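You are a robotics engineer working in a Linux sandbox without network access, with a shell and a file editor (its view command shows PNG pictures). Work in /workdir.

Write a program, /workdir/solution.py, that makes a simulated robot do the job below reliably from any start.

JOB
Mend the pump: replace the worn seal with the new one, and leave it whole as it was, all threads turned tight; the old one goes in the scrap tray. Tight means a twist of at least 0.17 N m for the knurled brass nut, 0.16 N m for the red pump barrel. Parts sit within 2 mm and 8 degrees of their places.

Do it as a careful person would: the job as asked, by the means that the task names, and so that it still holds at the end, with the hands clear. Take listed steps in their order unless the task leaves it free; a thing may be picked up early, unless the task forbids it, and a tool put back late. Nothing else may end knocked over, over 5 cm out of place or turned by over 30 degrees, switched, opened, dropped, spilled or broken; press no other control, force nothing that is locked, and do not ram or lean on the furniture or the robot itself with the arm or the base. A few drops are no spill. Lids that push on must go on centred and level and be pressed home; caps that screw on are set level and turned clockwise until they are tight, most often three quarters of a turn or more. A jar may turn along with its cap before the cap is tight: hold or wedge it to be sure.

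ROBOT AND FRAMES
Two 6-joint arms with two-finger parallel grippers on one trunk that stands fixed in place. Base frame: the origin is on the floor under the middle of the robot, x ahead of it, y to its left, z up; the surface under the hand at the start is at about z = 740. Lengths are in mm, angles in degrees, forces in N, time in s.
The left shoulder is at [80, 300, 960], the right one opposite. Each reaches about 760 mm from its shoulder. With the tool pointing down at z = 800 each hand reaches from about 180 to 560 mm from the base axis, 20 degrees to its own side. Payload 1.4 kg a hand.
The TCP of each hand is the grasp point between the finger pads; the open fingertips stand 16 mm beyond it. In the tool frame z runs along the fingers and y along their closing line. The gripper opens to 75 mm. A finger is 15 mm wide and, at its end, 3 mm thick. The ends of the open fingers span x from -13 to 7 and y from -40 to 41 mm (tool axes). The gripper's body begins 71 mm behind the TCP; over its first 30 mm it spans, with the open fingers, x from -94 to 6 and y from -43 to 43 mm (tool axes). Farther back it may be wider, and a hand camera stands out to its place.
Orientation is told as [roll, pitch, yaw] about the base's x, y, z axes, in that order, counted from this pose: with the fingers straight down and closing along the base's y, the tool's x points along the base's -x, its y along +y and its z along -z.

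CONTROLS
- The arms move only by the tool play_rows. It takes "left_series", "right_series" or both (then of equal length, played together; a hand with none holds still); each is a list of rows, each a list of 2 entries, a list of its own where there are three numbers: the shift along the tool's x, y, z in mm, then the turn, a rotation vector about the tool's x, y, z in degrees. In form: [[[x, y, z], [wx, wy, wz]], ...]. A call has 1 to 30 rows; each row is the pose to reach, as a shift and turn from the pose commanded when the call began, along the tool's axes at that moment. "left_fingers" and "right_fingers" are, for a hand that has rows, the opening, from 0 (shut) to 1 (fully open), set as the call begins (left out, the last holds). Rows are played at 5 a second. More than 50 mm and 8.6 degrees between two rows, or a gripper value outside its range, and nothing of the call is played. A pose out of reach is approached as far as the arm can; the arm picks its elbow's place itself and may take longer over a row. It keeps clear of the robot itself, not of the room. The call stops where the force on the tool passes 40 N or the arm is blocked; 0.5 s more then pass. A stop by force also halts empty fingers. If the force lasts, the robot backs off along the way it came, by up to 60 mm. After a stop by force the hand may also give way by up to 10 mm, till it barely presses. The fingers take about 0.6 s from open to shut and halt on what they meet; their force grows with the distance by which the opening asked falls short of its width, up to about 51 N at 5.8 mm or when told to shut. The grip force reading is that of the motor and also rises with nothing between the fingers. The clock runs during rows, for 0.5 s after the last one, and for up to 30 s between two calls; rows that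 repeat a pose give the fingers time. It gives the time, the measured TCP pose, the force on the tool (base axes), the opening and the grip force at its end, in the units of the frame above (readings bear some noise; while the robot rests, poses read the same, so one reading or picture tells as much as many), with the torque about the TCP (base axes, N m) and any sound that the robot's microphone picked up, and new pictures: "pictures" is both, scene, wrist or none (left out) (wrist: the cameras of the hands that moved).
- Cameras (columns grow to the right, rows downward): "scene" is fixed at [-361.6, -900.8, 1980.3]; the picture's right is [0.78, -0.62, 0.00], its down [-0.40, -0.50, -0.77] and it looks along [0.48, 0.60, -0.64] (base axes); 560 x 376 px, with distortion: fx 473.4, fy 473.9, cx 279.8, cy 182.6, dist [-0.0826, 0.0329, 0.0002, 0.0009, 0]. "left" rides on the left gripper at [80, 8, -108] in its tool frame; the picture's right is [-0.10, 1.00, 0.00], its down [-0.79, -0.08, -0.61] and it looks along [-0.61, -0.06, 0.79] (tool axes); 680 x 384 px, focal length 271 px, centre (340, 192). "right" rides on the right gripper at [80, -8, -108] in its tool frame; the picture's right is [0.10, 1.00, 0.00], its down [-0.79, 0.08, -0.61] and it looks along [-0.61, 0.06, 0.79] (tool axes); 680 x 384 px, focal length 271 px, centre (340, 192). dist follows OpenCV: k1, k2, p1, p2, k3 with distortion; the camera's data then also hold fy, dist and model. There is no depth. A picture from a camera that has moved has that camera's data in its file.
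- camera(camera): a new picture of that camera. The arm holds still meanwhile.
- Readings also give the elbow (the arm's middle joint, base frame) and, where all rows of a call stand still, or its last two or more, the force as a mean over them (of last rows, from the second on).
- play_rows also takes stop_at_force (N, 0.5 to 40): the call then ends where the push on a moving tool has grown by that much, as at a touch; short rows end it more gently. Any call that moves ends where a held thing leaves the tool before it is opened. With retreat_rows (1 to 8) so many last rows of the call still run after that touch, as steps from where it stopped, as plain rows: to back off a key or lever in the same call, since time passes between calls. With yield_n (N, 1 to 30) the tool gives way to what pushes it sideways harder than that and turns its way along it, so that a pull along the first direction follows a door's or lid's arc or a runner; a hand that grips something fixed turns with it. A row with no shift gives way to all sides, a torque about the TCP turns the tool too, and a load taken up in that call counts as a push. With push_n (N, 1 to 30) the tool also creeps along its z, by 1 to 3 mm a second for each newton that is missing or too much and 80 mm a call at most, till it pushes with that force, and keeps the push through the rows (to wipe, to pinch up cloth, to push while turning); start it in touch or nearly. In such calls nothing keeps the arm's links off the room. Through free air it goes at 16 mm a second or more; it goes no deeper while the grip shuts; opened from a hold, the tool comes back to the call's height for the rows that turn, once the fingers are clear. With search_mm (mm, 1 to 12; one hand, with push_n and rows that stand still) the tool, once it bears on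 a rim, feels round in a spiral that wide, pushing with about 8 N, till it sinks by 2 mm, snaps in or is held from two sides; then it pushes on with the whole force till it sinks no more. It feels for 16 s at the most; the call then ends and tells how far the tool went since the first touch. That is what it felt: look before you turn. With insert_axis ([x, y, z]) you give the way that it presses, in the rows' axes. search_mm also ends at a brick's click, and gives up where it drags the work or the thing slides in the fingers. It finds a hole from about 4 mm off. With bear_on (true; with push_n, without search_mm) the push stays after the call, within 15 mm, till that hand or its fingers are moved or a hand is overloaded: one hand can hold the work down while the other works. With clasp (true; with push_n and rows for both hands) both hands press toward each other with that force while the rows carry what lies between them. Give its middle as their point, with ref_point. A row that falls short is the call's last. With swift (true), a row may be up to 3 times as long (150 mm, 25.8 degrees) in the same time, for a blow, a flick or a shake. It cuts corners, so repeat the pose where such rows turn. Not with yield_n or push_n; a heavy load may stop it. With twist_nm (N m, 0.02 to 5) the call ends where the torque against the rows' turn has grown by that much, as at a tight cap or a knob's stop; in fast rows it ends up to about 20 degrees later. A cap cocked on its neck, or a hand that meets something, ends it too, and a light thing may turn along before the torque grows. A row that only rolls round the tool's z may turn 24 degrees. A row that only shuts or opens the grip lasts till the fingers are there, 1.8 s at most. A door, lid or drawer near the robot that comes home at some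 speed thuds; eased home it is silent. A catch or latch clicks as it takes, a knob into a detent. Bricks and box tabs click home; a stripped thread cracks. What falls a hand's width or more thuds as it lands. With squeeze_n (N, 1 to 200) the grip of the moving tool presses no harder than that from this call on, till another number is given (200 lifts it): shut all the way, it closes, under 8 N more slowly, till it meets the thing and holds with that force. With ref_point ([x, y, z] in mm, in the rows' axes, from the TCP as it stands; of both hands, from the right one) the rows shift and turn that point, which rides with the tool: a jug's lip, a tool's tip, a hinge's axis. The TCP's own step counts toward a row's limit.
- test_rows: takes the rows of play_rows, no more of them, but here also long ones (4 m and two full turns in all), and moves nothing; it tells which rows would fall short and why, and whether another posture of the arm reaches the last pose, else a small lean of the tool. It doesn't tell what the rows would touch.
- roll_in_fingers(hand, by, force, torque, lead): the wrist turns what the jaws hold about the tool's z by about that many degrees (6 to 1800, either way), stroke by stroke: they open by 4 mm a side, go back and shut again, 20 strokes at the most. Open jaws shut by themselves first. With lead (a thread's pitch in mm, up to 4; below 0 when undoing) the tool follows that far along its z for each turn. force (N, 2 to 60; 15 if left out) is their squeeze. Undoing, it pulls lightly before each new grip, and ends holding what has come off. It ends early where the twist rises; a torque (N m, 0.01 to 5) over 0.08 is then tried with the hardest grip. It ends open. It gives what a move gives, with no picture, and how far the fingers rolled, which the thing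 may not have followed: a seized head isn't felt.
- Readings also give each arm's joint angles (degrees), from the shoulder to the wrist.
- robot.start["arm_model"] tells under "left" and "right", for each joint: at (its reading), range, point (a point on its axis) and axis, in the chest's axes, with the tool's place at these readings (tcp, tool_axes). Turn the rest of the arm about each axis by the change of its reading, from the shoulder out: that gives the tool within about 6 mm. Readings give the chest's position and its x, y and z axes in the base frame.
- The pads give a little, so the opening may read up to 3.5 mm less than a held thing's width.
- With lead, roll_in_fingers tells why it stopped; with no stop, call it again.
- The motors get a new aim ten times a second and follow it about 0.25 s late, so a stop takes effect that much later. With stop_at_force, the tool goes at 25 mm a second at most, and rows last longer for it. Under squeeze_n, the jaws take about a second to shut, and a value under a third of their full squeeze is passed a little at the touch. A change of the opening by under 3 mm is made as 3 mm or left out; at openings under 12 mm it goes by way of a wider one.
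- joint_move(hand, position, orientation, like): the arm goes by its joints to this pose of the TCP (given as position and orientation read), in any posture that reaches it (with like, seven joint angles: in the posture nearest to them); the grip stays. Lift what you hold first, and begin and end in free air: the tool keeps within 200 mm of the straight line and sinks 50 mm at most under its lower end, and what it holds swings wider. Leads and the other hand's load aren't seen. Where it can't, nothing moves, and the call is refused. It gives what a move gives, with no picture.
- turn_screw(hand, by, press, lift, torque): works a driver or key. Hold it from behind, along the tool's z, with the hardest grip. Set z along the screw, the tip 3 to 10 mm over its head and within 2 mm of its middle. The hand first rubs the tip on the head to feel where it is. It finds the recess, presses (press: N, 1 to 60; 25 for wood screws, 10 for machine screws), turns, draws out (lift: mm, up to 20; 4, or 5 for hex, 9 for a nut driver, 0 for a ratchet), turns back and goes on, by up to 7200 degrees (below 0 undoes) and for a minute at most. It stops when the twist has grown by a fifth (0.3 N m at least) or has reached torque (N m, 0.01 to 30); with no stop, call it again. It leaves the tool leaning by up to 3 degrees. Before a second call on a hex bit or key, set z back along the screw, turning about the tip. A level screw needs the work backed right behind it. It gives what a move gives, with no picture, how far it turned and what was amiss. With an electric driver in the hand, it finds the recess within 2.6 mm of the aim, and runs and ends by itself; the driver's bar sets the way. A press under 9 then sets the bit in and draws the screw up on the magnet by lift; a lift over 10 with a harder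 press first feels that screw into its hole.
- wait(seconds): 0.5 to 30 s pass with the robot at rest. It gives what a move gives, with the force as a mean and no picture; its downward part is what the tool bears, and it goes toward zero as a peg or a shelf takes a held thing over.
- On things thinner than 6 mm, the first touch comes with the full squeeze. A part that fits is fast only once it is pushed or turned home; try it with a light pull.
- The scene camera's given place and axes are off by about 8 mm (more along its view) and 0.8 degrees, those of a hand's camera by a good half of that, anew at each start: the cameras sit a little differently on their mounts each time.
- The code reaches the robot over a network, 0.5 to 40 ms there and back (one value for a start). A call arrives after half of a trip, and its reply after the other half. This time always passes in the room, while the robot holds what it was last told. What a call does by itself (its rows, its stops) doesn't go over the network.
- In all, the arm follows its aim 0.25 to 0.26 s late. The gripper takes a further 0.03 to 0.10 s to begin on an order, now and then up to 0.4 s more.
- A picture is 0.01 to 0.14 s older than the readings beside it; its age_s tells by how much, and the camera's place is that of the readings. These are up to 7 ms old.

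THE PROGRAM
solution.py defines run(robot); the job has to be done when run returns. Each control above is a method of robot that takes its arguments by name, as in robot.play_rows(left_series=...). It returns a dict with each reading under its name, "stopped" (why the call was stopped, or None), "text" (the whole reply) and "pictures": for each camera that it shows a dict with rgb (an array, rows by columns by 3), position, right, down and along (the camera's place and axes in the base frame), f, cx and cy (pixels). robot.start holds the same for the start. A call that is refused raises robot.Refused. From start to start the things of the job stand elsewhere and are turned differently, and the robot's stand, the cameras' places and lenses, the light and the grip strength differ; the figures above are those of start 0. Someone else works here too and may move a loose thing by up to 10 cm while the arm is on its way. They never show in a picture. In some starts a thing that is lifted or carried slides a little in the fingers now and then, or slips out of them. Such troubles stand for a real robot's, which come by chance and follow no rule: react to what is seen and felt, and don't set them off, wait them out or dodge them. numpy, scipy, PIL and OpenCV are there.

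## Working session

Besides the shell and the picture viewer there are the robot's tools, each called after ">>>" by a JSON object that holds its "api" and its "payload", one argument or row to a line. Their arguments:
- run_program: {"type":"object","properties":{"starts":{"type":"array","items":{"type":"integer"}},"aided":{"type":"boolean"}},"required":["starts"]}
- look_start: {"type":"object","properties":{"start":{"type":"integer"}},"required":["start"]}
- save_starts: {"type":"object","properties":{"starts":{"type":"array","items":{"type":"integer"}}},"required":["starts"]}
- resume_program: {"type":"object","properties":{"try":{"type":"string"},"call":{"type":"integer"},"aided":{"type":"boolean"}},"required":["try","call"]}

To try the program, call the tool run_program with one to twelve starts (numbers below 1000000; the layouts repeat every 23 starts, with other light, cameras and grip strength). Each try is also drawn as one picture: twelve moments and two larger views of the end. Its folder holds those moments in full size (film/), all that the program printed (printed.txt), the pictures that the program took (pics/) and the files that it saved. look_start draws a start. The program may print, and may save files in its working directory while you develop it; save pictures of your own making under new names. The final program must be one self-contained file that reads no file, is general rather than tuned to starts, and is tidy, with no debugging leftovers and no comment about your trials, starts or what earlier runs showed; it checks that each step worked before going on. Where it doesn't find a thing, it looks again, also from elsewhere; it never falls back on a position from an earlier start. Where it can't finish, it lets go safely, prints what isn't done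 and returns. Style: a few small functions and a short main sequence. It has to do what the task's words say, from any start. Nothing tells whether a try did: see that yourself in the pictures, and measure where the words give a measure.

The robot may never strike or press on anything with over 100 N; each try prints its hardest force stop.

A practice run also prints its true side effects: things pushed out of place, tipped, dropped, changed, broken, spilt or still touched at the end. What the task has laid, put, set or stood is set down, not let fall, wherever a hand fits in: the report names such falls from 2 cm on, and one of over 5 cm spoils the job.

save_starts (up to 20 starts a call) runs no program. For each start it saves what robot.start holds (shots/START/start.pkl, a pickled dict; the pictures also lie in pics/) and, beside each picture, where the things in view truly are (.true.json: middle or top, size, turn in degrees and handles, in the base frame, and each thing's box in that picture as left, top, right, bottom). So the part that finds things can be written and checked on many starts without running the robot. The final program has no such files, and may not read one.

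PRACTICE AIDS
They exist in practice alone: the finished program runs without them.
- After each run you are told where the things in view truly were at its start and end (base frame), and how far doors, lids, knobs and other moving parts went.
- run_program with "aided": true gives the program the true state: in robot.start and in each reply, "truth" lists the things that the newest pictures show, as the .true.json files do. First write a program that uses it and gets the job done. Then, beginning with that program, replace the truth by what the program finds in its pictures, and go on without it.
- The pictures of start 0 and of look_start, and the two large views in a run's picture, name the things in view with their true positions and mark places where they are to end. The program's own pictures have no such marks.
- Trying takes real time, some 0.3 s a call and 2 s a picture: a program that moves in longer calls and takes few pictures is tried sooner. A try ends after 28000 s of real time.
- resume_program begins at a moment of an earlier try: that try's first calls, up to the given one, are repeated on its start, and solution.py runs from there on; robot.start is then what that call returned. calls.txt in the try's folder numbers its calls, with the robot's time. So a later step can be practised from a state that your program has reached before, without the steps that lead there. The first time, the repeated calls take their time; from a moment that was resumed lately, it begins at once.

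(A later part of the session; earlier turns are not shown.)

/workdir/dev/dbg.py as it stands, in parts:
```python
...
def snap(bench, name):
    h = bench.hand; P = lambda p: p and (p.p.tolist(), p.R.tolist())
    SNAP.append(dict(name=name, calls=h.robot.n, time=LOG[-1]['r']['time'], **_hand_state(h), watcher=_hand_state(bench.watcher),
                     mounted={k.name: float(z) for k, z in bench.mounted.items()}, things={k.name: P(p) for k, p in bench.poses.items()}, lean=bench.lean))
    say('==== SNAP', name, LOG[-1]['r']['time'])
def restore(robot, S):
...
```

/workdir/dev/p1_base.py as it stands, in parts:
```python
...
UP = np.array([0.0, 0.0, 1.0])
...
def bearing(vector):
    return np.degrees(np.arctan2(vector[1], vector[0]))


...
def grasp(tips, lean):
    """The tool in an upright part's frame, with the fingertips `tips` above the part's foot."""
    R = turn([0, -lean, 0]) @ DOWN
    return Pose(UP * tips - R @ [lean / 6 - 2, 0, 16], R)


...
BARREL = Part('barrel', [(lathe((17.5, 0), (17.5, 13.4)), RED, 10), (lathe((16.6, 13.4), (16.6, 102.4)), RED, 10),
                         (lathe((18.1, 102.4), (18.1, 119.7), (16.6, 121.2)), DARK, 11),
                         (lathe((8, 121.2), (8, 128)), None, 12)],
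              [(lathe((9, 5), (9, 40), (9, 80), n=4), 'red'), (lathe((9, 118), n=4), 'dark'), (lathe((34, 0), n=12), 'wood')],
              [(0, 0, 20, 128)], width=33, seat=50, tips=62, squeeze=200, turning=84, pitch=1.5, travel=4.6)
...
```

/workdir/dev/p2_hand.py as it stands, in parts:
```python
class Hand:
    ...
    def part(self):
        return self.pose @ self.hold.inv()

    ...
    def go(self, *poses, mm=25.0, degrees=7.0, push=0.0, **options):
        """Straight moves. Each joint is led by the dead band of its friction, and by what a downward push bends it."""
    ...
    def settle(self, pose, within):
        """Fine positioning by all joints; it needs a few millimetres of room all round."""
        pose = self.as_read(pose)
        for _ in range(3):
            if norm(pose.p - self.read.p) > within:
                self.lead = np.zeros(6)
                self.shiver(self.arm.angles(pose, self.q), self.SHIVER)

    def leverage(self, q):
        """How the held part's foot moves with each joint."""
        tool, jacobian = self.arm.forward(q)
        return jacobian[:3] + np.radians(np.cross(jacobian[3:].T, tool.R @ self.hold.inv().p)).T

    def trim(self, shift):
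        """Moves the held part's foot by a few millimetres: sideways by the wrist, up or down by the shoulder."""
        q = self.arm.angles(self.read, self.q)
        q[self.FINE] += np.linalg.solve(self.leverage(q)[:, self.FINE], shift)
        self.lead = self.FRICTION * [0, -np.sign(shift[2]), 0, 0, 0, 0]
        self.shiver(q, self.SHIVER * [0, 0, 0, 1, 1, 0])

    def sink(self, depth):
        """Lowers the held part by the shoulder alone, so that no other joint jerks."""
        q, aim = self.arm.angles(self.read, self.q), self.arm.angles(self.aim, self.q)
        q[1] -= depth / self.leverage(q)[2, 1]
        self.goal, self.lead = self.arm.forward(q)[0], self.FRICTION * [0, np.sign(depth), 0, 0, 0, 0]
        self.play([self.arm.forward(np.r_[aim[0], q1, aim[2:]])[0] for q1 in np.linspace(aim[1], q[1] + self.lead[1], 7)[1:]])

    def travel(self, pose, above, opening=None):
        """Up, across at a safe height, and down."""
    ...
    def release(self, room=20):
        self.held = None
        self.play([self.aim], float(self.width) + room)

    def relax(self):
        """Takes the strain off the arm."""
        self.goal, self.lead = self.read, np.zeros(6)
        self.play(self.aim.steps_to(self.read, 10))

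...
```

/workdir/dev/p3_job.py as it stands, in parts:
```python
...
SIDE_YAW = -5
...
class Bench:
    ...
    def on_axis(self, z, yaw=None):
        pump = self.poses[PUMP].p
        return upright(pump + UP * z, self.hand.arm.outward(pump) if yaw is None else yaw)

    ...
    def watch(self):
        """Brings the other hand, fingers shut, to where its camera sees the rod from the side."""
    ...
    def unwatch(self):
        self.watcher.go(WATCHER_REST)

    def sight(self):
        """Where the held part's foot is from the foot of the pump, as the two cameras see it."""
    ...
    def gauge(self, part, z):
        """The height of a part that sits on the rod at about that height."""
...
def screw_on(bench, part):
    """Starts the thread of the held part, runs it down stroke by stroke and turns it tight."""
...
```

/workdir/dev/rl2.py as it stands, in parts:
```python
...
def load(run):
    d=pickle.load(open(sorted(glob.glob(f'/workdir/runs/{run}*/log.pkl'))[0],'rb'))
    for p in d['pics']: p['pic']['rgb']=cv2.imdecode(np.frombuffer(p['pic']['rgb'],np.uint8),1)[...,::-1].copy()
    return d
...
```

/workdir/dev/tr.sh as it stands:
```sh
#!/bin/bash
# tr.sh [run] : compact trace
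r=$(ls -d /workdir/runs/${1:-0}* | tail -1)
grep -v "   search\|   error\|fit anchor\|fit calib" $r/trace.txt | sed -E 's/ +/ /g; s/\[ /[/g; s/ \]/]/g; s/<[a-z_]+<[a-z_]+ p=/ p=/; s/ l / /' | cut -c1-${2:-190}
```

```bash
cd /workdir/dev && cat dbg.py build.sh res.py t.sh e23.py; ls ../runs | tail -5; ls ../runs/031_start1 ../runs/031_start1/pics | head -80
```

```text
import pickle, sys, copy as _copy, time as _time
LOG, PICS, SNAP, OUT = [], [], [], []
np.set_printoptions(suppress=True, linewidth=200)
THINGS = {t.name: t for t in (SEAL, WORN, SPREADER, NUT, BARREL, PUMP, TRAY)}
ROBOT = {}
def _tag(depth=2):
    fr = sys._getframe(depth); names = []
    while fr and len(names) < 3 and fr.f_code.co_name != 'run':
        n = fr.f_code.co_name
        if n not in ('play', 'note', '<module>', 'main', 'run', 'wrapped', '<lambda>') and not n.startswith('_'): names.append(n)
        fr = fr.f_back
    return '<'.join(names)
def say(*a):
    OUT.append(' '.join(str(np.round(x, 2)) if isinstance(x, (np.ndarray, float, np.floating)) else str(x) for x in a))
def _truth(r):
    return {t['name'].split()[-1] if 'seal' not in t['name'] else t['name']: (t['centre'], t['yaw'], t['tilt']) for t in r.get('truth', []) if any(w in t['name'] for w in ('seal', 'spreader', 'nut', 'barrel', 'scrap tray'))}
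_note = Hand.note
def _note2(h, r):
    _note(h, r)
    aim = getattr(h, 'aim', h.read)
    LOG.append(dict(tag=_tag(), side=h.side, r={k: v for k, v in r.items() if k not in ('pictures', 'truth', 'arm_model')}, aim=(aim.p, aim.R), pose=(h.pose.p, h.pose.R), goal=getattr(h, 'goal', aim).p))
    e = Rotation.from_matrix(h.pose.R @ DOWN).as_euler('xyz', degrees=True)
    part = f" part={np.round((h.pose @ h.hold.inv()).p - [0, 0, TABLE], 1)}" if h.held else ''
    say(f"{r['time']:6.1f} {h.side[0]} {_tag():24s} p={np.round(h.pose.p, 1)} o={np.round(e, 1)} miss={np.round(getattr(h, 'goal', aim).p - h.read.p, 1)} F={r[h.side + '_force']} Tz={h.torque[2]} w={h.width} g={r[h.side + '_gripper_force']}{part}")
    extra = [l for l in r['text'].split('\n') if not l.startswith(('left_', 'right_', 'time', 'chest', 'left joints allow', 'right joints allow', 'stops so far', 'taken', 'truth'))]
    if extra: say('       !', ' | '.join(extra)[:300])
Hand.note = _note2
class Spy:
    def __init__(s, robot): s.r, s.start, s.n = robot, robot.start, 0
    def __getattr__(s, k):
        def f(**kw):
            s.n += 1; s.last = getattr(s.r, k)(**kw); return s.last
        return f
_look = Hand.look
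def _look2(h, **kw):
    before = h.hold
    v = _look(h, **kw); r = h.robot.last; pic = dict(r['pictures'][h.side])
    pic['rgb'] = cv2.imencode('.png', pic['rgb'][..., ::-1])[1].tobytes()
    PICS.append(dict(side=h.side, pic=pic, camera=(v.camera.p, v.camera.R), read=(h.read.p, h.read.R), mount=(h.mount.p, h.mount.R), gain=h.gain, width=float(h.width), t=LOG[-1]['r']['time'], tag=_tag(), truth=_truth(r),
                     held=h.held and h.held.name, hold=h.held and (before.p, before.R), masks=v.masks, load=v.load, fits=ROBOT.pop('fits', [])))
    t = _truth(r).get(h.held.name) if h.held else None
    say(f'       pic {len(PICS) - 1} {_tag()}', *(['hold', h.hold.inv().p, angle(h.hold.R @ DOWN), 'part', (h.pose @ h.hold.inv()).p - [0, 0, TABLE], 'truth', t] if h.held else []))
    return v
Hand.look = _look2
_fit = View.fit
def _fit2(v, bodies, guess, mm, degrees, span, *others):
    pose, share = _fit(v, bodies, guess, mm, degrees, span, *others)
    rel = v.camera.inv() @ pose
    rec = dict(bodies=[(np.float32(b[0]), b[1], b[2]) for b in bodies], rel=(rel.p, rel.R), share=share, guess=(guess.p, guess.R), camera=(v.camera.p, v.camera.R), args=(mm, degrees, span))
    tag = _tag()
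    (ROBOT.setdefault('fits', []) if tag.startswith('look') else PICS[-1 - len(others)]['fits']).append(rec)
    for o in others:
        rel = o.camera.inv() @ pose; PICS[-1]['fits'].append(dict(rec, rel=(rel.p, rel.R), camera=(o.camera.p, o.camera.R))); PICS[-1]['masks'] = o.masks
    say('         fit', tag.split('<')[0], share, 'd', pose.p - guess.p, angle(pose.R @ guess.R.T))
    return pose, share
View.fit = _fit2
_search = View.search
def _search2(v, marks, places):
    score, pose = _search(v, marks, places)
    name = [n for n, t in THINGS.items() if t.marks is marks]
    if score > .2: say('         search', *name, float(score), pose.p[:2], round(bearing(pose.R[:, 0])), 'truth', PICS[-1]['truth'].get({'scrap tray': 'tray', 'pump': 'barrel'}.get(name[0], name[0])))
    return score, pose
View.search = _search2
_correct = Hand.correct
def _correct2(h, true):
    _correct(h, true); say('         error', h.error.p, angle(h.error.R), 'true', h.pose.p)
Hand.correct = _correct2
def _hand_state(h):
    P = lambda p: p and (p.p.tolist(), p.R.tolist())
    return dict(poses={k: P(getattr(h, k)) for k in ('error', 'twist', 'aim', 'goal', 'mount', 'hold')}, lead=h.lead.tolist(), sag=h.sag.tolist(), gain=np.array(h.gain).tolist(), held=h.held and h.held.name)
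def snap(bench, name):
    h = bench.hand; P = lambda p: p and (p.p.tolist(), p.R.tolist())
    SNAP.append(dict(name=name, calls=h.robot.n, time=LOG[-1]['r']['time'], **_hand_state(h), watcher=_hand_state(bench.watcher),
                     mounted={k.name: float(z) for k, z in bench.mounted.items()}, things={k.name: P(p) for k, p in bench.poses.items()}, lean=bench.lean))
    say('==== SNAP', name, LOG[-1]['r']['time'])
def restore(robot, S):
    P = lambda p: p and Pose(p[0], np.array(p[1])); hands = []
    for side, T in (('left', S), ('right', S.get('watcher'))):
        if side not in robot.start.get('pictures', {}):
            robot.start.setdefault('pictures', {})[side] = robot.camera(camera=side)['pictures'][side]
        h = Hand(robot, side); hands.append(h)
        if T:
            for k, p in T['poses'].items(): setattr(h, k, P(p))
            h.lead, h.gain, h.held = np.array(T['lead']), np.array(T['gain']), THINGS.get(T['held'])
            h.sag = np.array(T.get('sag', np.zeros(6)))
    b = Bench(*hands); b.lean = S['lean']
    b.mounted = {THINGS[k]: z for k, z in S['mounted'].items()}; b.poses = {THINGS[k]: P(p) for k, p in S['things'].items()}
    return b
_sight = Bench.sight
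def _sight2(b):
    o = _sight(b); h = b.hand
    say('   SIGHT', o, 'tilt', angle(h.part.R @ upright((0, 0, 0), bearing(h.part.R[:, 0])).R.T)[:2], 'hold', h.hold.inv().p, 'truth', PICS[-1]['truth'].get(h.held.name) or PICS[-2]['truth'].get(h.held.name)); return o
Bench.sight = _sight2
_gauge = Bench.gauge
def _gauge2(b, part, z):
    o = _gauge(b, part, z); say('   GAUGE', part.name, float(o), 'truth', PICS[-1]['truth'].get(part.name) or PICS[-2]['truth'].get(part.name)); return o
Bench.gauge = _gauge2
def _stage(name):
    f = globals().get(name)
    def wrapped(bench, *a, **k):
        snap(bench, name + ' ' + ' '.join(getattr(x, 'name', '') for x in a)); return f(bench, *a, **k)
    if f: globals()[name] = wrapped
for _n in ('take_off', 'put_on', 'draw_off', 'slip_on', 'screw_on', 'withdraw'): _stage(_n)
_run = globals().get('run')
def run(robot):
    import traceback
    t = _time.time(); spy = Spy(robot)
    try: (globals().get('main') or _run)(spy)
    except Exception: say(traceback.format_exc()); print(traceback.format_exc()[-200:])
    finally:
        pickle.dump(dict(log=LOG, pics=PICS, snaps=SNAP, ncalls=spy.n), open('log.pkl', 'wb')); open('trace.txt', 'w').write('\n'.join(OUT) + '\n')
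        print('real', round(_time.time() - t), 'cpu', round(_time.process_time()), 'pics', len(PICS), 'last', SNAP and SNAP[-1]['name'])
#!/bin/bash
# build.sh [main file]
cd /workdir/dev; cat p1_base.py p2_hand.py p3_job.py dbg.py $1 > ../solution.py; cd ..; python -c "import solution"
# res.py run snapname|list mainfile  -> builds solution.py that restores the snap as S; prints the call number
import sys, pickle, glob, subprocess
run=sorted(glob.glob(f'/workdir/runs/{sys.argv[1]}*'))[0]
d=pickle.load(open(run+'/log.pkl','rb'))
calls=[l.split() for l in open(run+'/calls.txt')]
calls=[(int(c[0]),float(c[1]),c[3]) for c in calls if c and c[0].isdigit()]
total=d.get('ncalls')
for k,s in enumerate(d['snaps']):
    s['call']=s['calls']+(len(calls)-total if total else 0)
    if sys.argv[2]=='list': print(k,s['name'],s['time'],'call',s['call'],calls[s['call']-1])
if sys.argv[2]!='list':
    s=d['snaps'][int(sys.argv[2])]
    open('/tmp/S.py','w').write('S = '+repr(s)+'\n'+open(sys.argv[3]).read())
    subprocess.run(['./build.sh','/tmp/S.py'])
    print(run.split('/')[-1],s['name'],s['time'],'call',s['call'],calls[s['call']-1])
#!/bin/bash
# t.sh run from-pattern [width]: very compact trace
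./tr.sh $1 400 | sed -n "/$2/,\$p" | grep -v "fit look\|pic [0-9]* [a-z<_]*$\|pic.*locate\|fit sight\|fit recheck\|^ File\|~~~\|\^\^\^" | sed -E 's/ o=\[/ o[/; s/ p=\[[^]]*\]//; s/miss=/m/; s/F=\[[^,]*,[^,]*, ([^]]*)\]/Fz=\1/; s/ truth \(\[([^]]*)\], [^,]*, ([0-9]*)\)/ T \1 t\2/; s/\.0,/,/g; s/ hold \[[^]]*\] T/ T/' | cut -c1-${3:-150}
def main(robot):
    bench = restore(robot, S); hand = bench.hand; part = NUT
    press(bench, part.seat + part.travel)
    screw_on(bench, part)
    hold, yaw = hand.hold, bearing(hand.part.R[:, 0])
    hand.release(20)
    hand.go(bench.on_axis(part.seat + 45, yaw) @ hold, mm=10)
    bench.mounted[part] = part.seat
    bench.travel(bench.on_axis(165, SIDE_YAW) @ grasp(0, 22))
    bench.watch(); bench.gauge(part, part.seat); bench.unwatch()
    put_on(bench, BARREL)
027_start1
028_start1
029_start1
030_start1
031_start1
../runs/031_start1:
calls.txt
film
film.png
log.pkl
pics
printed.txt
solution.py
trace.txt

../runs/031_start1/pics:
510_left.json
510_left.png
511_right.json
511_right.png
522_left.json
522_left.png
527_left.json
527_left.png
533_left.json
533_left.png
538_left.json
538_left.png
543_left.json
543_left.png
549_left.json
549_left.png
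554_left.json
554_left.png
559_left.json
559_left.png
565_left.json
565_left.png
570_left.json
570_left.png
575_left.json
575_left.png
581_left.json
581_left.png
586_left.json
586_left.png
591_left.json
591_left.png
607_right.json
607_right.png
608_right.json
608_right.png
609_left.json
609_left.png
610_right.json
610_right.png
614_left.json
614_left.png
616_left.json
616_left.png
620_left.json
620_left.png
624_left.json
624_left.png
628_right.json
628_right.png
629_right.json
629_right.png
630_left.json
630_left.png
631_right.json
631_right.png
634_left.json
634_left.png
635_right.json
635_right.png
637_left.json
637_left.png
638_right.json
638_right.png
641_left.json
641_left.png
642_right.json
642_right.png
645_left.json
```

```bash
cd /workdir/dev && python res.py 031 list; ./t.sh 031 "SNAP slip_on barrel" 190 | head -90
```

```text
0 screw_on nut 735.7 call 467 (467, 735.7, 'play_rows')
1 put_on barrel 962.0 call 558 (558, 962.0, 'play_rows')
2 slip_on barrel 981.5 call 571 (571, 981.5, 'camera')
==== SNAP slip_on barrel 981.5
 983.1 go o[-0.1 -29. 13.] m[4.5 1.7 4.9] Fz=-4.5 Tz=0.04 w=33.5 g=56.7 part=[389.3 370.4 153.]
 986.7 go o[-0.4 -29.4 -4.5] m[2.3 -1.1 3.3] Fz=-4.4 Tz=-0.13 w=33.5 g=56.3 part=[475.4 106.8 157.7]
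 990.3 r go o[0.4 -30.9 54.8] m[1. -3.5 -6.7] Fz=-5.3 Tz=-0.14 w=0.0 g=44.1
 SIGHT [-1.25 0.96 155.24] tilt [0.79 -0.86] T 475, 105, 961.0 t1
 994.0 shiver o[-0.8 -27.8 -4.9] m[0.8 -0.6 2.7] Fz=-0.5 Tz=0.0 w=33.5 g=56.8 part=[476.9 107. 153.3]
 997.1 shiver o[-0.7 -28.2 -4.6] m[0.1 -0.4 1.4] Fz=-2.1 Tz=0.0 w=33.5 g=56.3 part=[478.2 106.8 154.6]
 SIGHT [-1.41 -0.35 153.88] tilt [-0.09 0.73] T 477, 105, 960.0 t2
1000.5 shiver o[-0.6 -27.6 -5.1] m[0.2 -0.7 4.1] Fz=-0.4 Tz=-0.02 w=33.5 g=56.5 part=[478.3 106.9 142.8]
 SIGHT [-0.56 0.27 143.81] tilt [0.42 1.7] T 479, 104, 949.0 t3
1002.5 sink o[-0.4 -27. -5.] m[0.3 0.7 2.3] Fz=-1.9 Tz=0.0 w=33.5 g=57.3 part=[477.3 106. 138.7]
1005.6 shiver o[-0.5 -26.7 -4.7] m[0.6 -0.3 1.1] Fz=-1.5 Tz=0.0 w=33.5 g=56.6 part=[476.4 106.3 137.6]
 SIGHT [-2.49 0.14 137.73] tilt [0.53 2.81] T 478, 104, 943.0 t3
1006.6 press o[-0.5 -26.7 -4.4] m[0.6 -0.3 1.1] Fz=-1.6 Tz=0.0 w=33.5 g=56.7 part=[476.3 106.3 137.7]
1007.4 go o[-1. -27.9 -4.4] m[1.6 0.8 12.5] Fz=0.2 Tz=-0.01 w=33.5 g=56.8 part=[475. 105.4 124.1]
1010.1 go o[-1.4 -30.8 -4.1] m[0.9 0.5 -22.2] Fz=15.6 Tz=0.01 w=33.5 g=56.8 part=[479.6 104.9 118.3]
1011.8 relax o[-1.6 -29.8 -4.7] m[-0.5 -0.3 -1.9] Fz=-1.3 Tz=-0.04 w=33.5 g=57.1 part=[485.1 105.3 122.2]
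1012.5 slip_on<put_on o[-1.6 -29.8 -4.7] m[-0.5 -0.3 -2.] Fz=-0.9 Tz=-0.03 w=33.5 g=57.0 part=[485.1 105.3 122.3]
1014.7 go o[-0.8 -28.3 -4.4] m[0.8 -2.4 7.3] Fz=-4.7 Tz=-0.07 w=33.5 g=56.2 part=[476.3 108.7 157.6]
 SIGHT [-10.62 3.76 158.02] tilt [0.44 0.08] T 467, 108, 964.0 t1
1018.1 shiver o[-0.9 -29.7 -4.6] m[0.9 0.8 -1.5] Fz=-2.0 Tz=0.03 w=33.5 g=56.5 part=[477.8 105.4 157.5]
 SIGHT [-1.38 -3.1 157.71] tilt [0.52 -0.56] T 476, 102, 963.0 t1
1021.5 shiver o[0.8 -28.3 -5.] m[0.6 0.7 4.] Fz=-0.8 Tz=-0.01 w=33.5 g=55.7 part=[477.7 105.2 142.9]
 SIGHT [-1.67 -0.48 143.39] tilt [1.06 1.43] T 477, 103, 949.0 t3
1024.9 shiver o[0.2 -28.8 -4.4] m[-0.5 0.5 -0.5] Fz=-0.8 Tz=-0.03 w=33.5 g=56.6 part=[479.6 105.5 143.9]
 SIGHT [1.31 -0.53 143.98] tilt [1.11 0.58] T 479, 103, 949.0 t2
1026.9 sink o[0.6 -28.3 -4.7] m[-0. 0.1 2.3] Fz=-0.9 Tz=-0.02 w=33.5 g=56.4 part=[479.3 106. 138.6]
1030.1 shiver o[0.5 -28.3 -4.5] m[-0.2 0. -0.1] Fz=-0.1 Tz=0.01 w=33.5 g=57.1 part=[479.5 105.9 138.7]
 SIGHT [0.49 -0.26 138.57] tilt [1.26 1.69] T 480, 103, 944.0 t3
1031.1 press o[0.4 -28.2 -4.1] m[-0.2 0. -0.1] Fz=-0.4 Tz=-0.01 w=33.5 g=56.3 part=[479.2 105.9 138.6]
1031.8 go o[-0.5 -28.3 -4.3] m[1.4 0.2 13.5] Fz=1.4 Tz=0.1 w=33.5 g=56.1 part=[475. 106.7 124.]
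1034.5 go o[-1.7 -31.4 -3.9] m[1.1 0.8 -22.] Fz=14.9 Tz=0.04 w=33.5 g=56.4 part=[479.5 104.3 116.6]
1036.2 relax o[-2.1 -31.3 -3.6] m[-0.7 -0.6 -1.6] Fz=-0.7 Tz=-0.11 w=33.5 g=56.3 part=[486.9 104.2 114.]
1037.0 slip_on<put_on o[-2.1 -31.3 -3.6] m[-0.8 -0.6 -1.7] Fz=-0.7 Tz=-0.05 w=33.5 g=56.3 part=[487. 104.2 114.1]
1039.3 go o[-0.9 -29.2 -4.3] m[1.5 -2.2 4.9] Fz=-3.9 Tz=0.01 w=33.5 g=56.4 part=[476.3 108.5 160.]
 SIGHT [-11.3 4.24 167.78] tilt [0.68 -0.34] T 466, 109, 974.0 t2
1042.7 shiver o[-0.9 -29. -4.4] m[-1.5 -0.1 2.6] Fz=-2.3 Tz=0.01 w=33.5 g=56.1 part=[480.4 106.1 153.4]
1045.8 shiver o[-0.7 -29.1 -4.7] m[-0.7 -0.4 -1.1] Fz=-0.6 Tz=0.02 w=33.5 g=56.4 part=[479.7 106.7 157.1]
 SIGHT [0.14 -0.36 157.45] tilt [0.33 0.1] T 478, 105, 964.0 t2
1049.2 shiver o[0. -27.6 -4.8] m[0. -0.1 2.4] Fz=0.3 Tz=0.0 w=33.5 g=56.2 part=[478.6 106. 144.5]
 SIGHT [-0.71 -0.44 145.31] tilt [0.39 1.61] T 479, 104, 951.0 t3
1051.2 sink o[-0.4 -27.2 -4.8] m[0.9 -0.4 1.] Fz=1.9 Tz=-0.06 w=33.5 g=56.1 part=[476.4 106.4 140.]
1054.4 shiver o[-0.5 -27.3 -4.5] m[-0.1 0. 0.1] Fz=1.6 Tz=0.03 w=33.5 g=55.8 part=[476.6 106.3 139.9]
 SIGHT [-1.81 0.23 139.9] tilt [0.69 2.4] T 478, 104, 945.0 t4
1055.4 press o[-0.3 -27.2 -4.4] m[-0.2 -0.2 0.3] Fz=-0.6 Tz=0.0 w=33.5 g=56.1 part=[476.9 106.6 139.7]
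1056.1 go o[-0.5 -28. -4.4] m[0.1 -0.3 13.8] Fz=2.0 Tz=0.06 w=33.5 g=55.9 part=[476.3 107. 124.7]
1058.9 go o[-1.7 -31.2 -3.8] m[0.6 0.1 -21.2] Fz=13.8 Tz=0.0 w=33.5 g=56.4 part=[480. 104.9 116.9]
1060.6 relax o[-2. -31.3 -3.5] m[-0.7 -0.3 -1.8] Fz=0.4 Tz=-0.06 w=33.5 g=55.8 part=[486. 104.6 116.1]
1061.4 slip_on<put_on o[-2. -31.3 -3.5] m[-0.7 -0.3 -1.9] Fz=0.2 Tz=-0.03 w=33.5 g=55.9 part=[486. 104.6 116.2]
1063.7 go o[-0.9 -29.2 -4.5] m[2.1 -1.8 1.9] Fz=-5.8 Tz=-0.04 w=33.5 g=55.8 part=[475.8 108. 163.1]
 SIGHT [-10.12 4.71 169.07] tilt [0.8 0.19] T 468, 109, 976.0 t2
1067.1 shiver o[-0.7 -29.3 -4.5] m[1.3 0.5 -0.6] Fz=-0.3 Tz=0.02 w=33.5 g=55.6 part=[477.2 105.7 156.6]
 SIGHT [-2.83 -1.8 156.51] tilt [0.37 0.47] T 475, 104, 963.0 t2
1070.5 shiver o[0.6 -28.5 -4.6] m[0.5 -0.1 3.7] Fz=0.6 Tz=0.0 w=33.5 g=55.8 part=[478.2 106. 143.2]
 SIGHT [-1.11 0.59 144.04] tilt [0.56 1.99] T 478, 104, 950.0 t3
1072.5 sink o[0. -28.3 -4.3] m[0.1 -0.1 1.] Fz=-1.6 Tz=0.01 w=33.5 g=55.7 part=[476.9 107.3 140.]
1075.7 shiver o[-0.3 -28.1 -4.] m[0.1 0.1 0.4] Fz=-0.9 Tz=0.0 w=33.5 g=55.7 part=[476.6 106.8 139.6]
 SIGHT [-1.78 0.03 140.12] tilt [0.6 1.99] T 478, 104, 945.0 t3
1076.6 press o[-0.2 -28.3 -4.3] m[0.1 0.1 0.4] Fz=-0.7 Tz=0.0 w=33.5 g=56.2 part=[477. 106.2 140.1]
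1077.4 go o[-0.3 -28.5 -4.4] m[1.1 0.4 14.1] Fz=1.6 Tz=0.07 w=33.5 g=55.9 part=[475.2 106.4 124.9]
1080.1 go o[-1.4 -31.7 -3.8] m[0.7 0.6 -21.6] Fz=15.9 Tz=0.15 w=33.5 g=56.2 part=[479.9 104.7 116.4]
1081.8 relax o[-2.1 -31.9 -3.3] m[-0.4 -0.7 -2.1] Fz=-0.7 Tz=-0.09 w=33.5 g=55.8 part=[485.7 104.5 115.5]
1082.5 slip_on<put_on o[-2.1 -31.9 -3.3] m[-0.4 -0.7 -1.9] Fz=-0.3 Tz=-0.07 w=33.5 g=56.2 part=[485.7 104.5 115.3]
1084.9 go o[-0.8 -29.8 -4.3] m[1.6 -1.3 1.7] Fz=-3.1 Tz=-0.05 w=33.5 g=55.5 part=[476.4 107.4 163.2]
Traceback (most recent call last):
<run_path>.Trouble: the barrel does not go on
```

```bash
cd /workdir/dev && cat ov.py; cat tr.sh; cat ../runs/031_start1/printed.txt | tail -20; python -c "
import json
d=json.load(open('/workdir/shots/1/pics/000_scene.true.json'))
print(json.dumps(d)[:3000])"
```

```text
# ov.py run cols scale halfw halfh picIdx... : crops round the last fit with the outline samples drawn
import sys; sys.path.insert(0,'/workdir/dev')
from rl2 import *
d=load(sys.argv[1]); cols=int(sys.argv[2]); sc=float(sys.argv[3]); hw,hh=int(sys.argv[4]),int(sys.argv[5])
ims=[]
for k in map(int,sys.argv[6:]):
    p=d['pics'][k]; v=mkview(p); rgb=np.pad(p['pic']['rgb'],((400,400),(400,400),(0,0)))
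    f=p['fits'][-1] if p['fits'] else None
    c=np.int32(v.pixels(Pose(*f['rel'])@f['bodies'][0][0]).mean(0)) if f else np.array([340,192])
    o=c-[hw,hh]
    im=cv2.resize(rgb[400+o[1]:400+o[1]+2*hh,400+o[0]:400+o[0]+2*hw],None,fx=sc,fy=sc,interpolation=cv2.INTER_CUBIC).copy()
    for f,col in zip(p['fits'][::-1],[(255,0,255),(0,255,255),(255,255,0),(255,255,255)]):
        for _,model,_ in v.outline(f['bodies'],Pose(*f['rel'])):
            for u in (v.pixels(Pose(*f['rel'])@model)-o+.5)*sc-.5: cv2.circle(im,tuple(np.int32(np.round(u))),1,col,-1)
    cv2.putText(im,str(k),(3,15),0,.5,(255,255,0),1); ims.append(im)
while len(ims)%cols: ims.append(ims[0]*0)
cv2.imwrite('/tmp/m.png',np.vstack([np.hstack(ims[i:i+cols]) for i in range(0,len(ims),cols)])[...,::-1])
#!/bin/bash
# tr.sh [run] : compact trace
r=$(ls -d /workdir/runs/${1:-0}* | tail -1)
grep -v "   search\|   error\|fit anchor\|fit calib" $r/trace.txt | sed -E 's/ +/ /g; s/\[ /[/g; s/ \]/]/g; s/<[a-z_]+<[a-z_]+ p=/ p=/; s/ l / /' | cut -c1-${2:-190}
                                        ~^^^^^^^^^^^^^^^^
  File "solution.py", line 904, in slip_on
    raise Trouble(f'the {part.name} does not go on')
<run_path>.Trouble: the barrel does not go on

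real 369 cpu 8 pics 66 last slip_on barrel
{"time_s": 0.0, "things": [{"name": "new seal", "centre": [538.0, 7.0, 745.0], "size": [29.0, 29.0, 10.0], "yaw": -40.0, "tilt": 0, "foot_top_z": [740.0, 750.0], "box": [339, 225, 352, 238]}, {"name": "red pump barrel", "centre": [477.0, 105.0, 854.0], "size": [35.0, 35.0, 128.0], "yaw": -90.0, "tilt": 0, "foot_top_z": [790.0, 918.0], "box": [290, 161, 309, 209]}, {"name": "scrap", "top": [358.0, -49.0, 744.0], "size": [69.0, 94.0], "yaw": 162.0}, {"name": "brush wheel", "centre": [437.0, -290.0, 756.0], "size": [33.0, 44.0, 33.0], "yaw": -75.0, "tilt": 0, "foot_top_z": [740.0, 773.0], "box": [396, 356, 415, 377]}, {"name": "front orange clip", "centre": [432.0, -433.0, 776.0], "handles": [[425.0, -433.0, 778.0]], "moves": "turns", "axis": [0.0, -1.0, 0.0], "pivot": [445.0, -433.0, 774.0], "now": 80.0, "shut_open": [0.0, 80.0]}, {"name": "brush wheel", "centre": [517.0, -300.0, 756.0], "size": [33.0, 44.0, 33.0], "yaw": -84.0, "tilt": 0, "foot_top_z": [740.0, 773.0]}, {"name": "paddle wheel", "centre": [512.0, -235.0, 756.0], "size": [33.0, 44.0, 33.0], "yaw": -100.0, "tilt": 0, "foot_top_z": [740.0, 773.0]}, {"name": "black handle", "centre": [470.0, -180.0, 751.0], "size": [22.0, 89.0, 23.0], "yaw": -86.0, "tilt": 0, "foot_top_z": [740.0, 763.0]}, {"name": "blue cleaner tub", "centre": [461.0, -425.0, 764.0], "size": [150.0, 66.0, 48.0], "yaw": -90.0, "tilt": 0, "foot_top_z": [740.0, 788.0], "box": [450, 373, 463, 380]}, {"name": "back orange clip", "centre": [512.0, -433.0, 776.0], "handles": [[519.0, -433.0, 777.0]], "moves": "turns", "axis": [0.0, 1.0, 0.0], "pivot": [499.0, -433.0, 774.0], "now": 80.0, "shut_open": [0.0, 80.0]}, {"name": "yellow sponge", "centre": [437.0, -550.0, 767.0], "size": [20.0, 36.0, 54.0], "yaw":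 -76.0, "tilt": 0, "foot_top_z": [740.0, 794.0]}, {"name": "scrap tray", "centre": [358.0, -49.0, 751.0], "size": [75.0, 100.0, 22.0], "yaw": 162.0, "tilt": 0, "foot_top_z": [740.0, 762.0], "box": [271, 264, 314, 318]}, {"name": "leaflet", "centre": [726.0, -425.0, 873.0], "size": [420.0, 193.0, 265.0], "yaw": -90.0, "tilt": 0, "foot_top_z": [740.0, 1005.0], "box": [477, 172, 573, 379]}, {"name": "clear cleaner lid", "centre": [517.0, -615.0, 758.0], "size": [156.0, 50.0, 37.0], "yaw": -87.0, "tilt": 0, "foot_top_z": [740.0, 777.0]}, {"name": "leaflet", "centre": [739.0, 32.0, 873.0], "size": [420.0, 193.0, 265.0], "yaw": -96.0, "tilt": 0, "foot_top_z": [740.0, 1005.0], "box": [326, 41, 526, 265]}]}
```

```bash
cd /workdir/dev && ./tr.sh 031 260 | sed -n '/^1005.6/,/^1014.7/p'; ./tr.sh 031 260 | sed -n '/^1030.1/,/^1039.3/p'
```

```text
1005.6 shiver p=[474.8 105.9 956.2] o=[-0.5 -26.7 -4.7] miss=[0.6 -0.3 1.1] F=[-1.5, 0.1, -1.5] Tz=0.0 w=33.5 g=56.6 part=[476.4 106.3 137.6]
 fit look 0.87 d [-0.09 -0.02 0.86] [-0. -1.12 -0.]
 pic 30 locate<sight<land hold [34.02 1.08 70.87] [-0.77 -29.17 0.19] part [476.37 106.26 137.58] truth ([478.0, 104.0, 943.0], 43.0, 3)
 pic 31 sight<land<slip_on
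 fit sight 0.7 d [0.61 -0.08 -0.55] [0.01 0.34 -0.]
 SIGHT [-2.49 0.14 137.73] tilt [0.53 2.81] hold [33.72 1.06 71.64] truth ([478.0, 104.0, 943.0], 43.0, 3)
1006.6 press p=[474.2 106. 956.9] o=[-0.5 -26.7 -4.4] miss=[0.6 -0.3 1.1] F=[-1.1, 0.2, -1.6] Tz=0.0 w=33.5 g=56.7 part=[476.3 106.3 137.7]
1007.4 go p=[471.2 105.8 943.2] o=[-1. -27.9 -4.4] miss=[1.6 0.8 12.5] F=[3.5, -1.3, 0.2] Tz=-0.01 w=33.5 g=56.8 part=[475. 105.4 124.1]
 fit look 0.86 d [-0.71 -0.02 1.55] [-0. -1.48 -0.]
 pic 32 locate<press<slip_on hold [33.58 1.02 69.95] [-0.76 -29.51 0.19] part [474.32 105.4 125.67] truth ([476.0, 105.0, 930.0], 43.0, 2)
1010.1 go p=[472.7 106.1 935.6] o=[-1.4 -30.8 -4.1] miss=[0.9 0.5 -22.2] F=[-0.1, 1.3, 15.6] Tz=0.01 w=33.5 g=56.8 part=[479.6 104.9 118.3]
 fit look 0.84 d [-1.01 0.08 0.17] [-0. -0.93 -0.]
 pic 33 locate<press<slip_on hold [33.58 1.02 69.95] [-0.76 -29.51 0.19] part [479.64 104.92 118.29] truth ([474.0, 105.0, 929.0], 43.0, 0)
1011.8 relax p=[479.6 106.7 939.6] o=[-1.6 -29.8 -4.7] miss=[-0.5 -0.3 -1.9] F=[-4.0, 2.4, -1.3] Tz=-0.04 w=33.5 g=57.1 part=[485.1 105.3 122.2]
1012.5 slip_on<put_on p=[479.6 106.7 939.7] o=[-1.6 -29.8 -4.7] miss=[-0.5 -0.3 -2.] F=[-4.0, 1.5, -0.9] Tz=-0.03 w=33.5 g=57.0 part=[485.1 105.3 122.3]
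1014.7 go p=[472.7 109. 975.1] o=[-0.8 -28.3 -4.4] miss=[0.8 -2.4 7.3] F=[0.6, 1.9, -4.7] Tz=-0.07 w=33.5 g=56.2 part=[476.3 108.7 157.6]
1030.1 shiver p=[476.3 104.4 956.9] o=[0.5 -28.3 -4.5] miss=[-0.2 0. -0.1] F=[0.7, -0.8, -0.1] Tz=0.01 w=33.5 g=57.1 part=[479.5 105.9 138.7]
 fit look 0.84 d [-0.35 -0.01 0.88] [0. -1.01 -0.]
 pic 42 locate<sight<land hold [34.41 1.19 70.28] [-0.85 -29.56 0.22] part [479.49 105.87 138.74] truth ([480.0, 103.0, 944.0], 44.0, 3)
 pic 43 sight<land<slip_on
 fit sight 0.64 d [-0.16 -0.08 -0.28] [-0.05 0.42 -0.]
 SIGHT [0.49 -0.26 138.57] tilt [1.26 1.69] hold [34.68 1.1 70.46] truth ([480.0, 103.0, 944.0], 44.0, 3)
1031.1 press p=[476.4 104.5 957.] o=[0.4 -28.2 -4.1] miss=[-0.2 0. -0.1] F=[0.0, -0.2, -0.4] Tz=-0.01 w=33.5 g=56.3 part=[479.2 105.9 138.6]
1031.8 go p=[472.2 106.4 942.5] o=[-0.5 -28.3 -4.3] miss=[1.4 0.2 13.5] F=[3.2, -3.2, 1.4] Tz=0.1 w=33.5 g=56.1 part=[475. 106.7 124.]
 fit look 0.88 d [0.29 -0.09 1.12] [-0. -1.67 -0.]
 pic 44 locate<press<slip_on hold [34.68 1.1 70.46] [-0.77 -29.97 0.2] part [475.05 106.66 123.98] truth ([476.0, 105.0, 930.0], 43.0, 2)
1034.5 go p=[472.6 105.8 934.8] o=[-1.7 -31.4 -3.9] miss=[1.1 0.8 -22.] F=[-1.3, 0.2, 14.9] Tz=0.04 w=33.5 g=56.4 part=[479.5 104.3 116.6]
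 fit look 0.83 d [-0.7 0.01 1.27] [-0. -1.17 0.]
 pic 45 locate<press<slip_on hold [34.68 1.1 70.46] [-0.77 -29.97 0.2] part [479.55 104.32 116.61] truth ([474.0, 106.0, 929.0], 43.0, 1)
1036.2 relax p=[480. 106.1 932.3] o=[-2.1 -31.3 -3.6] miss=[-0.7 -0.6 -1.6] F=[-3.2, 1.5, -0.7] Tz=-0.11 w=33.5 g=56.3 part=[486.9 104.2 114.]
1037.0 slip_on<put_on p=[480.1 106.1 932.4] o=[-2.1 -31.3 -3.6] miss=[-0.8 -0.6 -1.7] F=[-1.8, 0.8, -0.7] Tz=-0.05 w=33.5 g=56.3 part=[487. 104.2 114.1]
1039.3 go p=[472.2 108.7 978.4] o=[-0.9 -29.2 -4.3] miss=[1.5 -2.2 4.9] F=[-1.5, 2.1, -3.9] Tz=0.01 w=33.5 g=56.4 part=[476.3 108.5 160.]
```

```bash
cd /workdir/dev && grep -A12 "^1006.6" ../runs/031_start1/trace.txt | sed -E 's/ +/ /g' | cut -c1-200; python ov.py 031 2 1.3 250 150 30 31 32 33
```

```text
1006.6 l press<slip_on<put_on p=[474.2 106. 956.9] o=[ -0.5 -26.7 -4.4] miss=[ 0.6 -0.3 1.1] F=[-1.1, 0.2, -1.6] Tz=0.0 w=33.5 g=56.7 part=[476.3 106.3 137.7]
1007.4 l go<press<slip_on p=[471.2 105.8 943.2] o=[ -1. -27.9 -4.4] miss=[ 1.6 0.8 12.5] F=[3.5, -1.3, 0.2] Tz=-0.01 w=33.5 g=56.8 part=[475. 105.4 124.1]
 fit look 0.86 d [-0.71 -0.02 1.55] [-0. -1.48 -0. ]
 pic 32 locate<press<slip_on hold [33.58 1.02 69.95] [ -0.76 -29.51 0.19] part [474.32 105.4 125.67] truth ([476.0, 105.0, 930.0], 43.0, 2)
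 fit anchor 0.98 d [-4.11 0.3 4.74] [ 0.23 0.07 -0.29]
 error [ 3.69 2.43 -2.85] [-0.39 -1.02 0.38] true [475.1 106.32 938.46]
1010.1 l go<press<slip_on p=[472.7 106.1 935.6] o=[ -1.4 -30.8 -4.1] miss=[ 0.9 0.5 -22.2] F=[-0.1, 1.3, 15.6] Tz=0.01 w=33.5 g=56.8 part=[479.6 104.9 118.3]
 fit look 0.84 d [-1.01 0.08 0.17] [-0. -0.93 -0. ]
 pic 33 locate<press<slip_on hold [33.58 1.02 69.95] [ -0.76 -29.51 0.19] part [479.64 104.92 118.29] truth ([474.0, 105.0, 929.0], 43.0, 0)
 fit anchor 0.81 d [-1.79 -0.38 -2.1 ] [-0.04 -1.34 0.83]
 error [10.1 2.7 -0.7] [-0.35 0.32 -0.45] true [479.1 106.39 937.71]
1011.8 l relax<slip_on<put_on p=[479.6 106.7 939.6] o=[ -1.6 -29.8 -4.7] miss=[-0.5 -0.3 -1.9] F=[-4.0, 2.4, -1.3] Tz=-0.04 w=33.5 g=57.1 part=[485.1 105.3 122.2]
1012.5 l slip_on<put_on p=[479.6 106.7 939.7] o=[ -1.6 -29.8 -4.7] miss=[-0.5 -0.3 -2. ] F=[-4.0, 1.5, -0.9] Tz=-0.03 w=33.5 g=57.0 part=[485.1 105.3 122.3]
```

View /tmp/m.png

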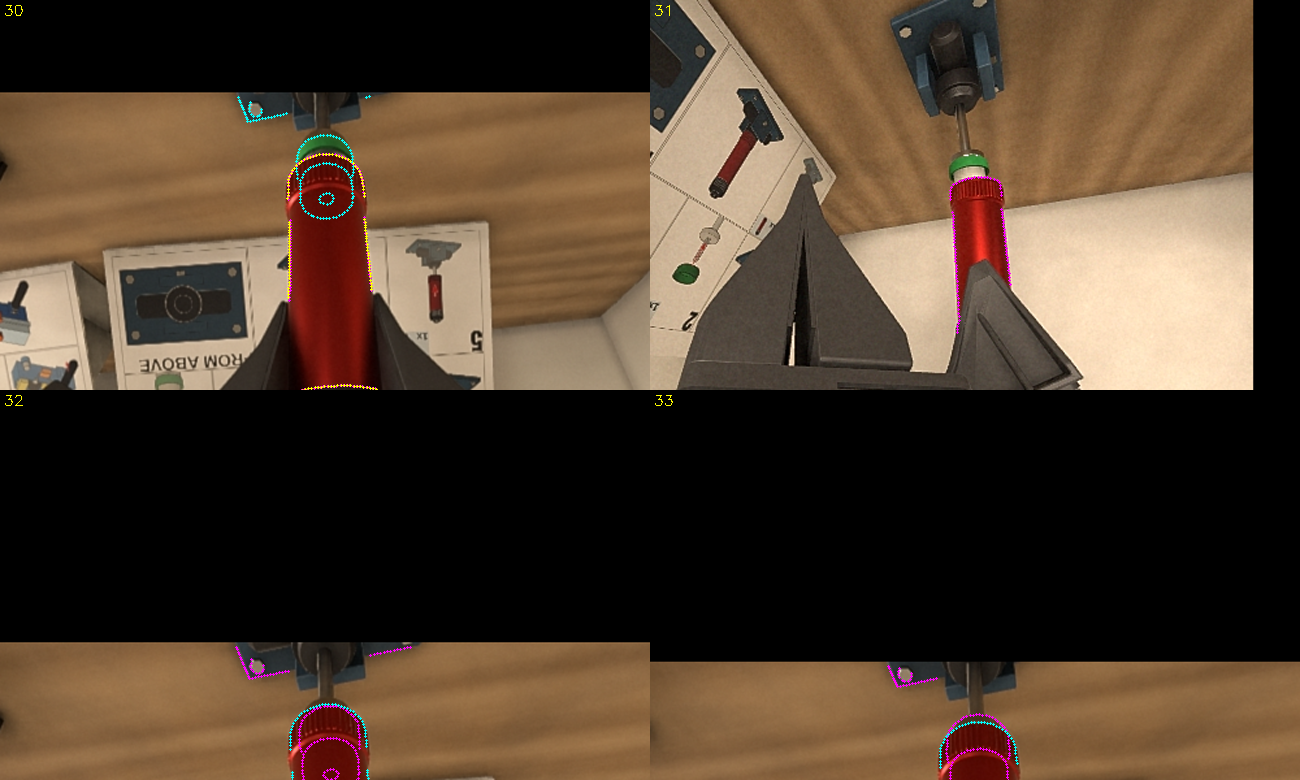

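```bash
cd /workdir/dev && cat > e24.py <<'EOF'
def land2(bench, top):
    hand = bench.hand
    for attempt in range(7):
        offset, arc = bench.sight() - UP * top, hand.leverage(hand.q)[:, 1]
        high = offset[2] > 6
        shift = arc * (4 if high else offset[2]) / arc[2] - offset
        if not high and norm(shift[:2]) < .4 + .1 * attempt:
            break
        hand.trim(shift * [1, 1, high])
    hand.sink(max(1, offset[2] + 3))
    hand.trim(np.zeros(3))
    return bench.sight()

def main(robot):
    bench = restore(robot, S); hand = bench.hand; part = BARREL
    bench.travel(bench.on_axis(161, SIDE_YAW) @ hand.hold)
    bench.watch()
    bench.sight()
    hand.settle(bench.on_axis(156, SIDE_YAW) @ hand.hold, 2.5)
    for k in range(4):
        o = land2(bench, 125)
        hand.sink(6); hand.trim(np.zeros(3))
        o = bench.sight()
        if o[2] < 120: break
        hand.relax()
        hand.go(bench.on_axis(140, SIDE_YAW) @ hand.hold, mm=6)
    snap(bench, 'in seal')
    for z in (100, 80, 64):
        hand.go(bench.on_axis(z, SIDE_YAW) @ hand.hold, mm=6)
        bench.sight()
    snap(bench, 'over boss')
    hand.settle(bench.on_axis(63, SIDE_YAW) @ hand.hold, 0)
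    bench.sight()
    for k in range(3):
        hand.sink(4); hand.trim(np.zeros(3)); bench.sight()
    hand.go(bench.on_axis(54.6, SIDE_YAW) @ hand.hold, push=4); bench.sight()
    screw_on(bench, part)
    hold, yaw = hand.hold, bearing(hand.part.R[:, 0])
    hand.release(20)
    hand.go(bench.on_axis(part.seat + 45, yaw) @ hold, mm=10)
    bench.mounted[part] = part.seat
    bench.travel(bench.on_axis(205, SIDE_YAW) @ grasp(0, 22))
    bench.watch(); bench.gauge(part, part.seat); bench.unwatch()
EOF
python res.py 031 2 e24.py
```

```text
031_start1 slip_on barrel 981.5 call 571 (571, 981.5, 'camera')
```

>>> {"api": "resume_program", "payload": {
  "try": "031_start1",
  "call": 571,
  "aided": true
}}

```text
start 1: the program ran to its end; ended at 1153 s after 144 calls; force stops 0; side effects: pp barrel is still touched; picture: runs/032_start1/film.png
truly, at the start (base frame, mm): new seal middle [538.0, 7.0, 745.0], turned -40.0 degrees; red pump barrel middle [477.0, 105.0, 854.0], turned -90.0 degrees; scrap top [358.0, -49.0, 744.0], turned 162.0 degrees; brush wheel middle [437.0, -290.0, 756.0], turned -75.0 degrees; front orange clip middle [432.0, -433.0, 776.0], turned to 80.0 degrees (shut 0.0, open 80.0); brush wheel middle [517.0, -300.0, 756.0], turned -84.0 degrees; paddle wheel middle [512.0, -235.0, 756.0], turned -100.0 degrees; black handle middle [470.0, -180.0, 751.0], turned -86.0 degrees; blue cleaner tub middle [461.0, -425.0, 764.0], turned -90.0 degrees; back orange clip middle [512.0, -433.0, 776.0], turned to 80.0 degrees (shut 0.0, open 80.0); yellow sponge middle [437.0, -550.0, 767.0], turned -76.0 degrees; scrap tray middle [358.0, -49.0, 751.0], turned 162.0 degrees; leaflet middle [726.0, -425.0, 873.0], turned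 -90.0 degrees; clear cleaner lid middle [517.0, -615.0, 758.0], turned -87.0 degrees; leaflet middle [739.0, 32.0, 873.0], turned -96.0 degrees
truly, at the end (base frame, mm): new seal middle [477.0, 105.0, 860.0], turned -28.0 degrees; white spreader middle [477.0, 105.0, 866.0], turned -73.0 degrees; knurled brass nut middle [477.0, 105.0, 878.0], turned -78.0 degrees; red pump barrel middle [515.0, 132.0, 922.0], turned 52.0 degrees; black handle middle [470.0, -180.0, 751.0], turned -86.0 degrees; leaflet middle [739.0, 32.0, 873.0], turned -96.0 degrees; paddle wheel middle [512.0, -235.0, 756.0], turned -100.0 degrees; scrap tray middle [358.0, -49.0, 751.0], turned 162.0 degrees; brush wheel middle [517.0, -300.0, 756.0], turned -84.0 degrees; brush wheel middle [437.0, -290.0, 756.0], turned -75.0 degrees; blue cleaner tub middle [461.0, -425.0, 764.0], turned -90.0 degrees; leaflet middle [726.0, -425.0, 873.0], turned -90.0 degrees
truly, parts that move: front orange clip turns from 0 (shut) to 80 (open) degrees: 80 at the start, 80 to 80 on the way, 80 at the end; back orange clip turns from 0 (shut) to 80 (open) degrees: 80 at the start, 80 to 80 on the way, 80 at the end
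side = self.locate(1), self.watcher.look()
                 ~~~~~~~~~~~^^^
  File "solution.py", line 559, in locate
    raise Trouble('the pump is not seen')
<run_path>.Trouble: the pump is not seen

real 394 cpu 9 pics 82 last in seal
```

```bash
cd /workdir/dev && ./t.sh 032 "" 170 | grep -v "^ *pic\|fit " | awk 'NR<=48 || /SIGHT|SNAP/' | head -110
```

```text
sed: -e expression #1, char 0: no previous regular expression
```

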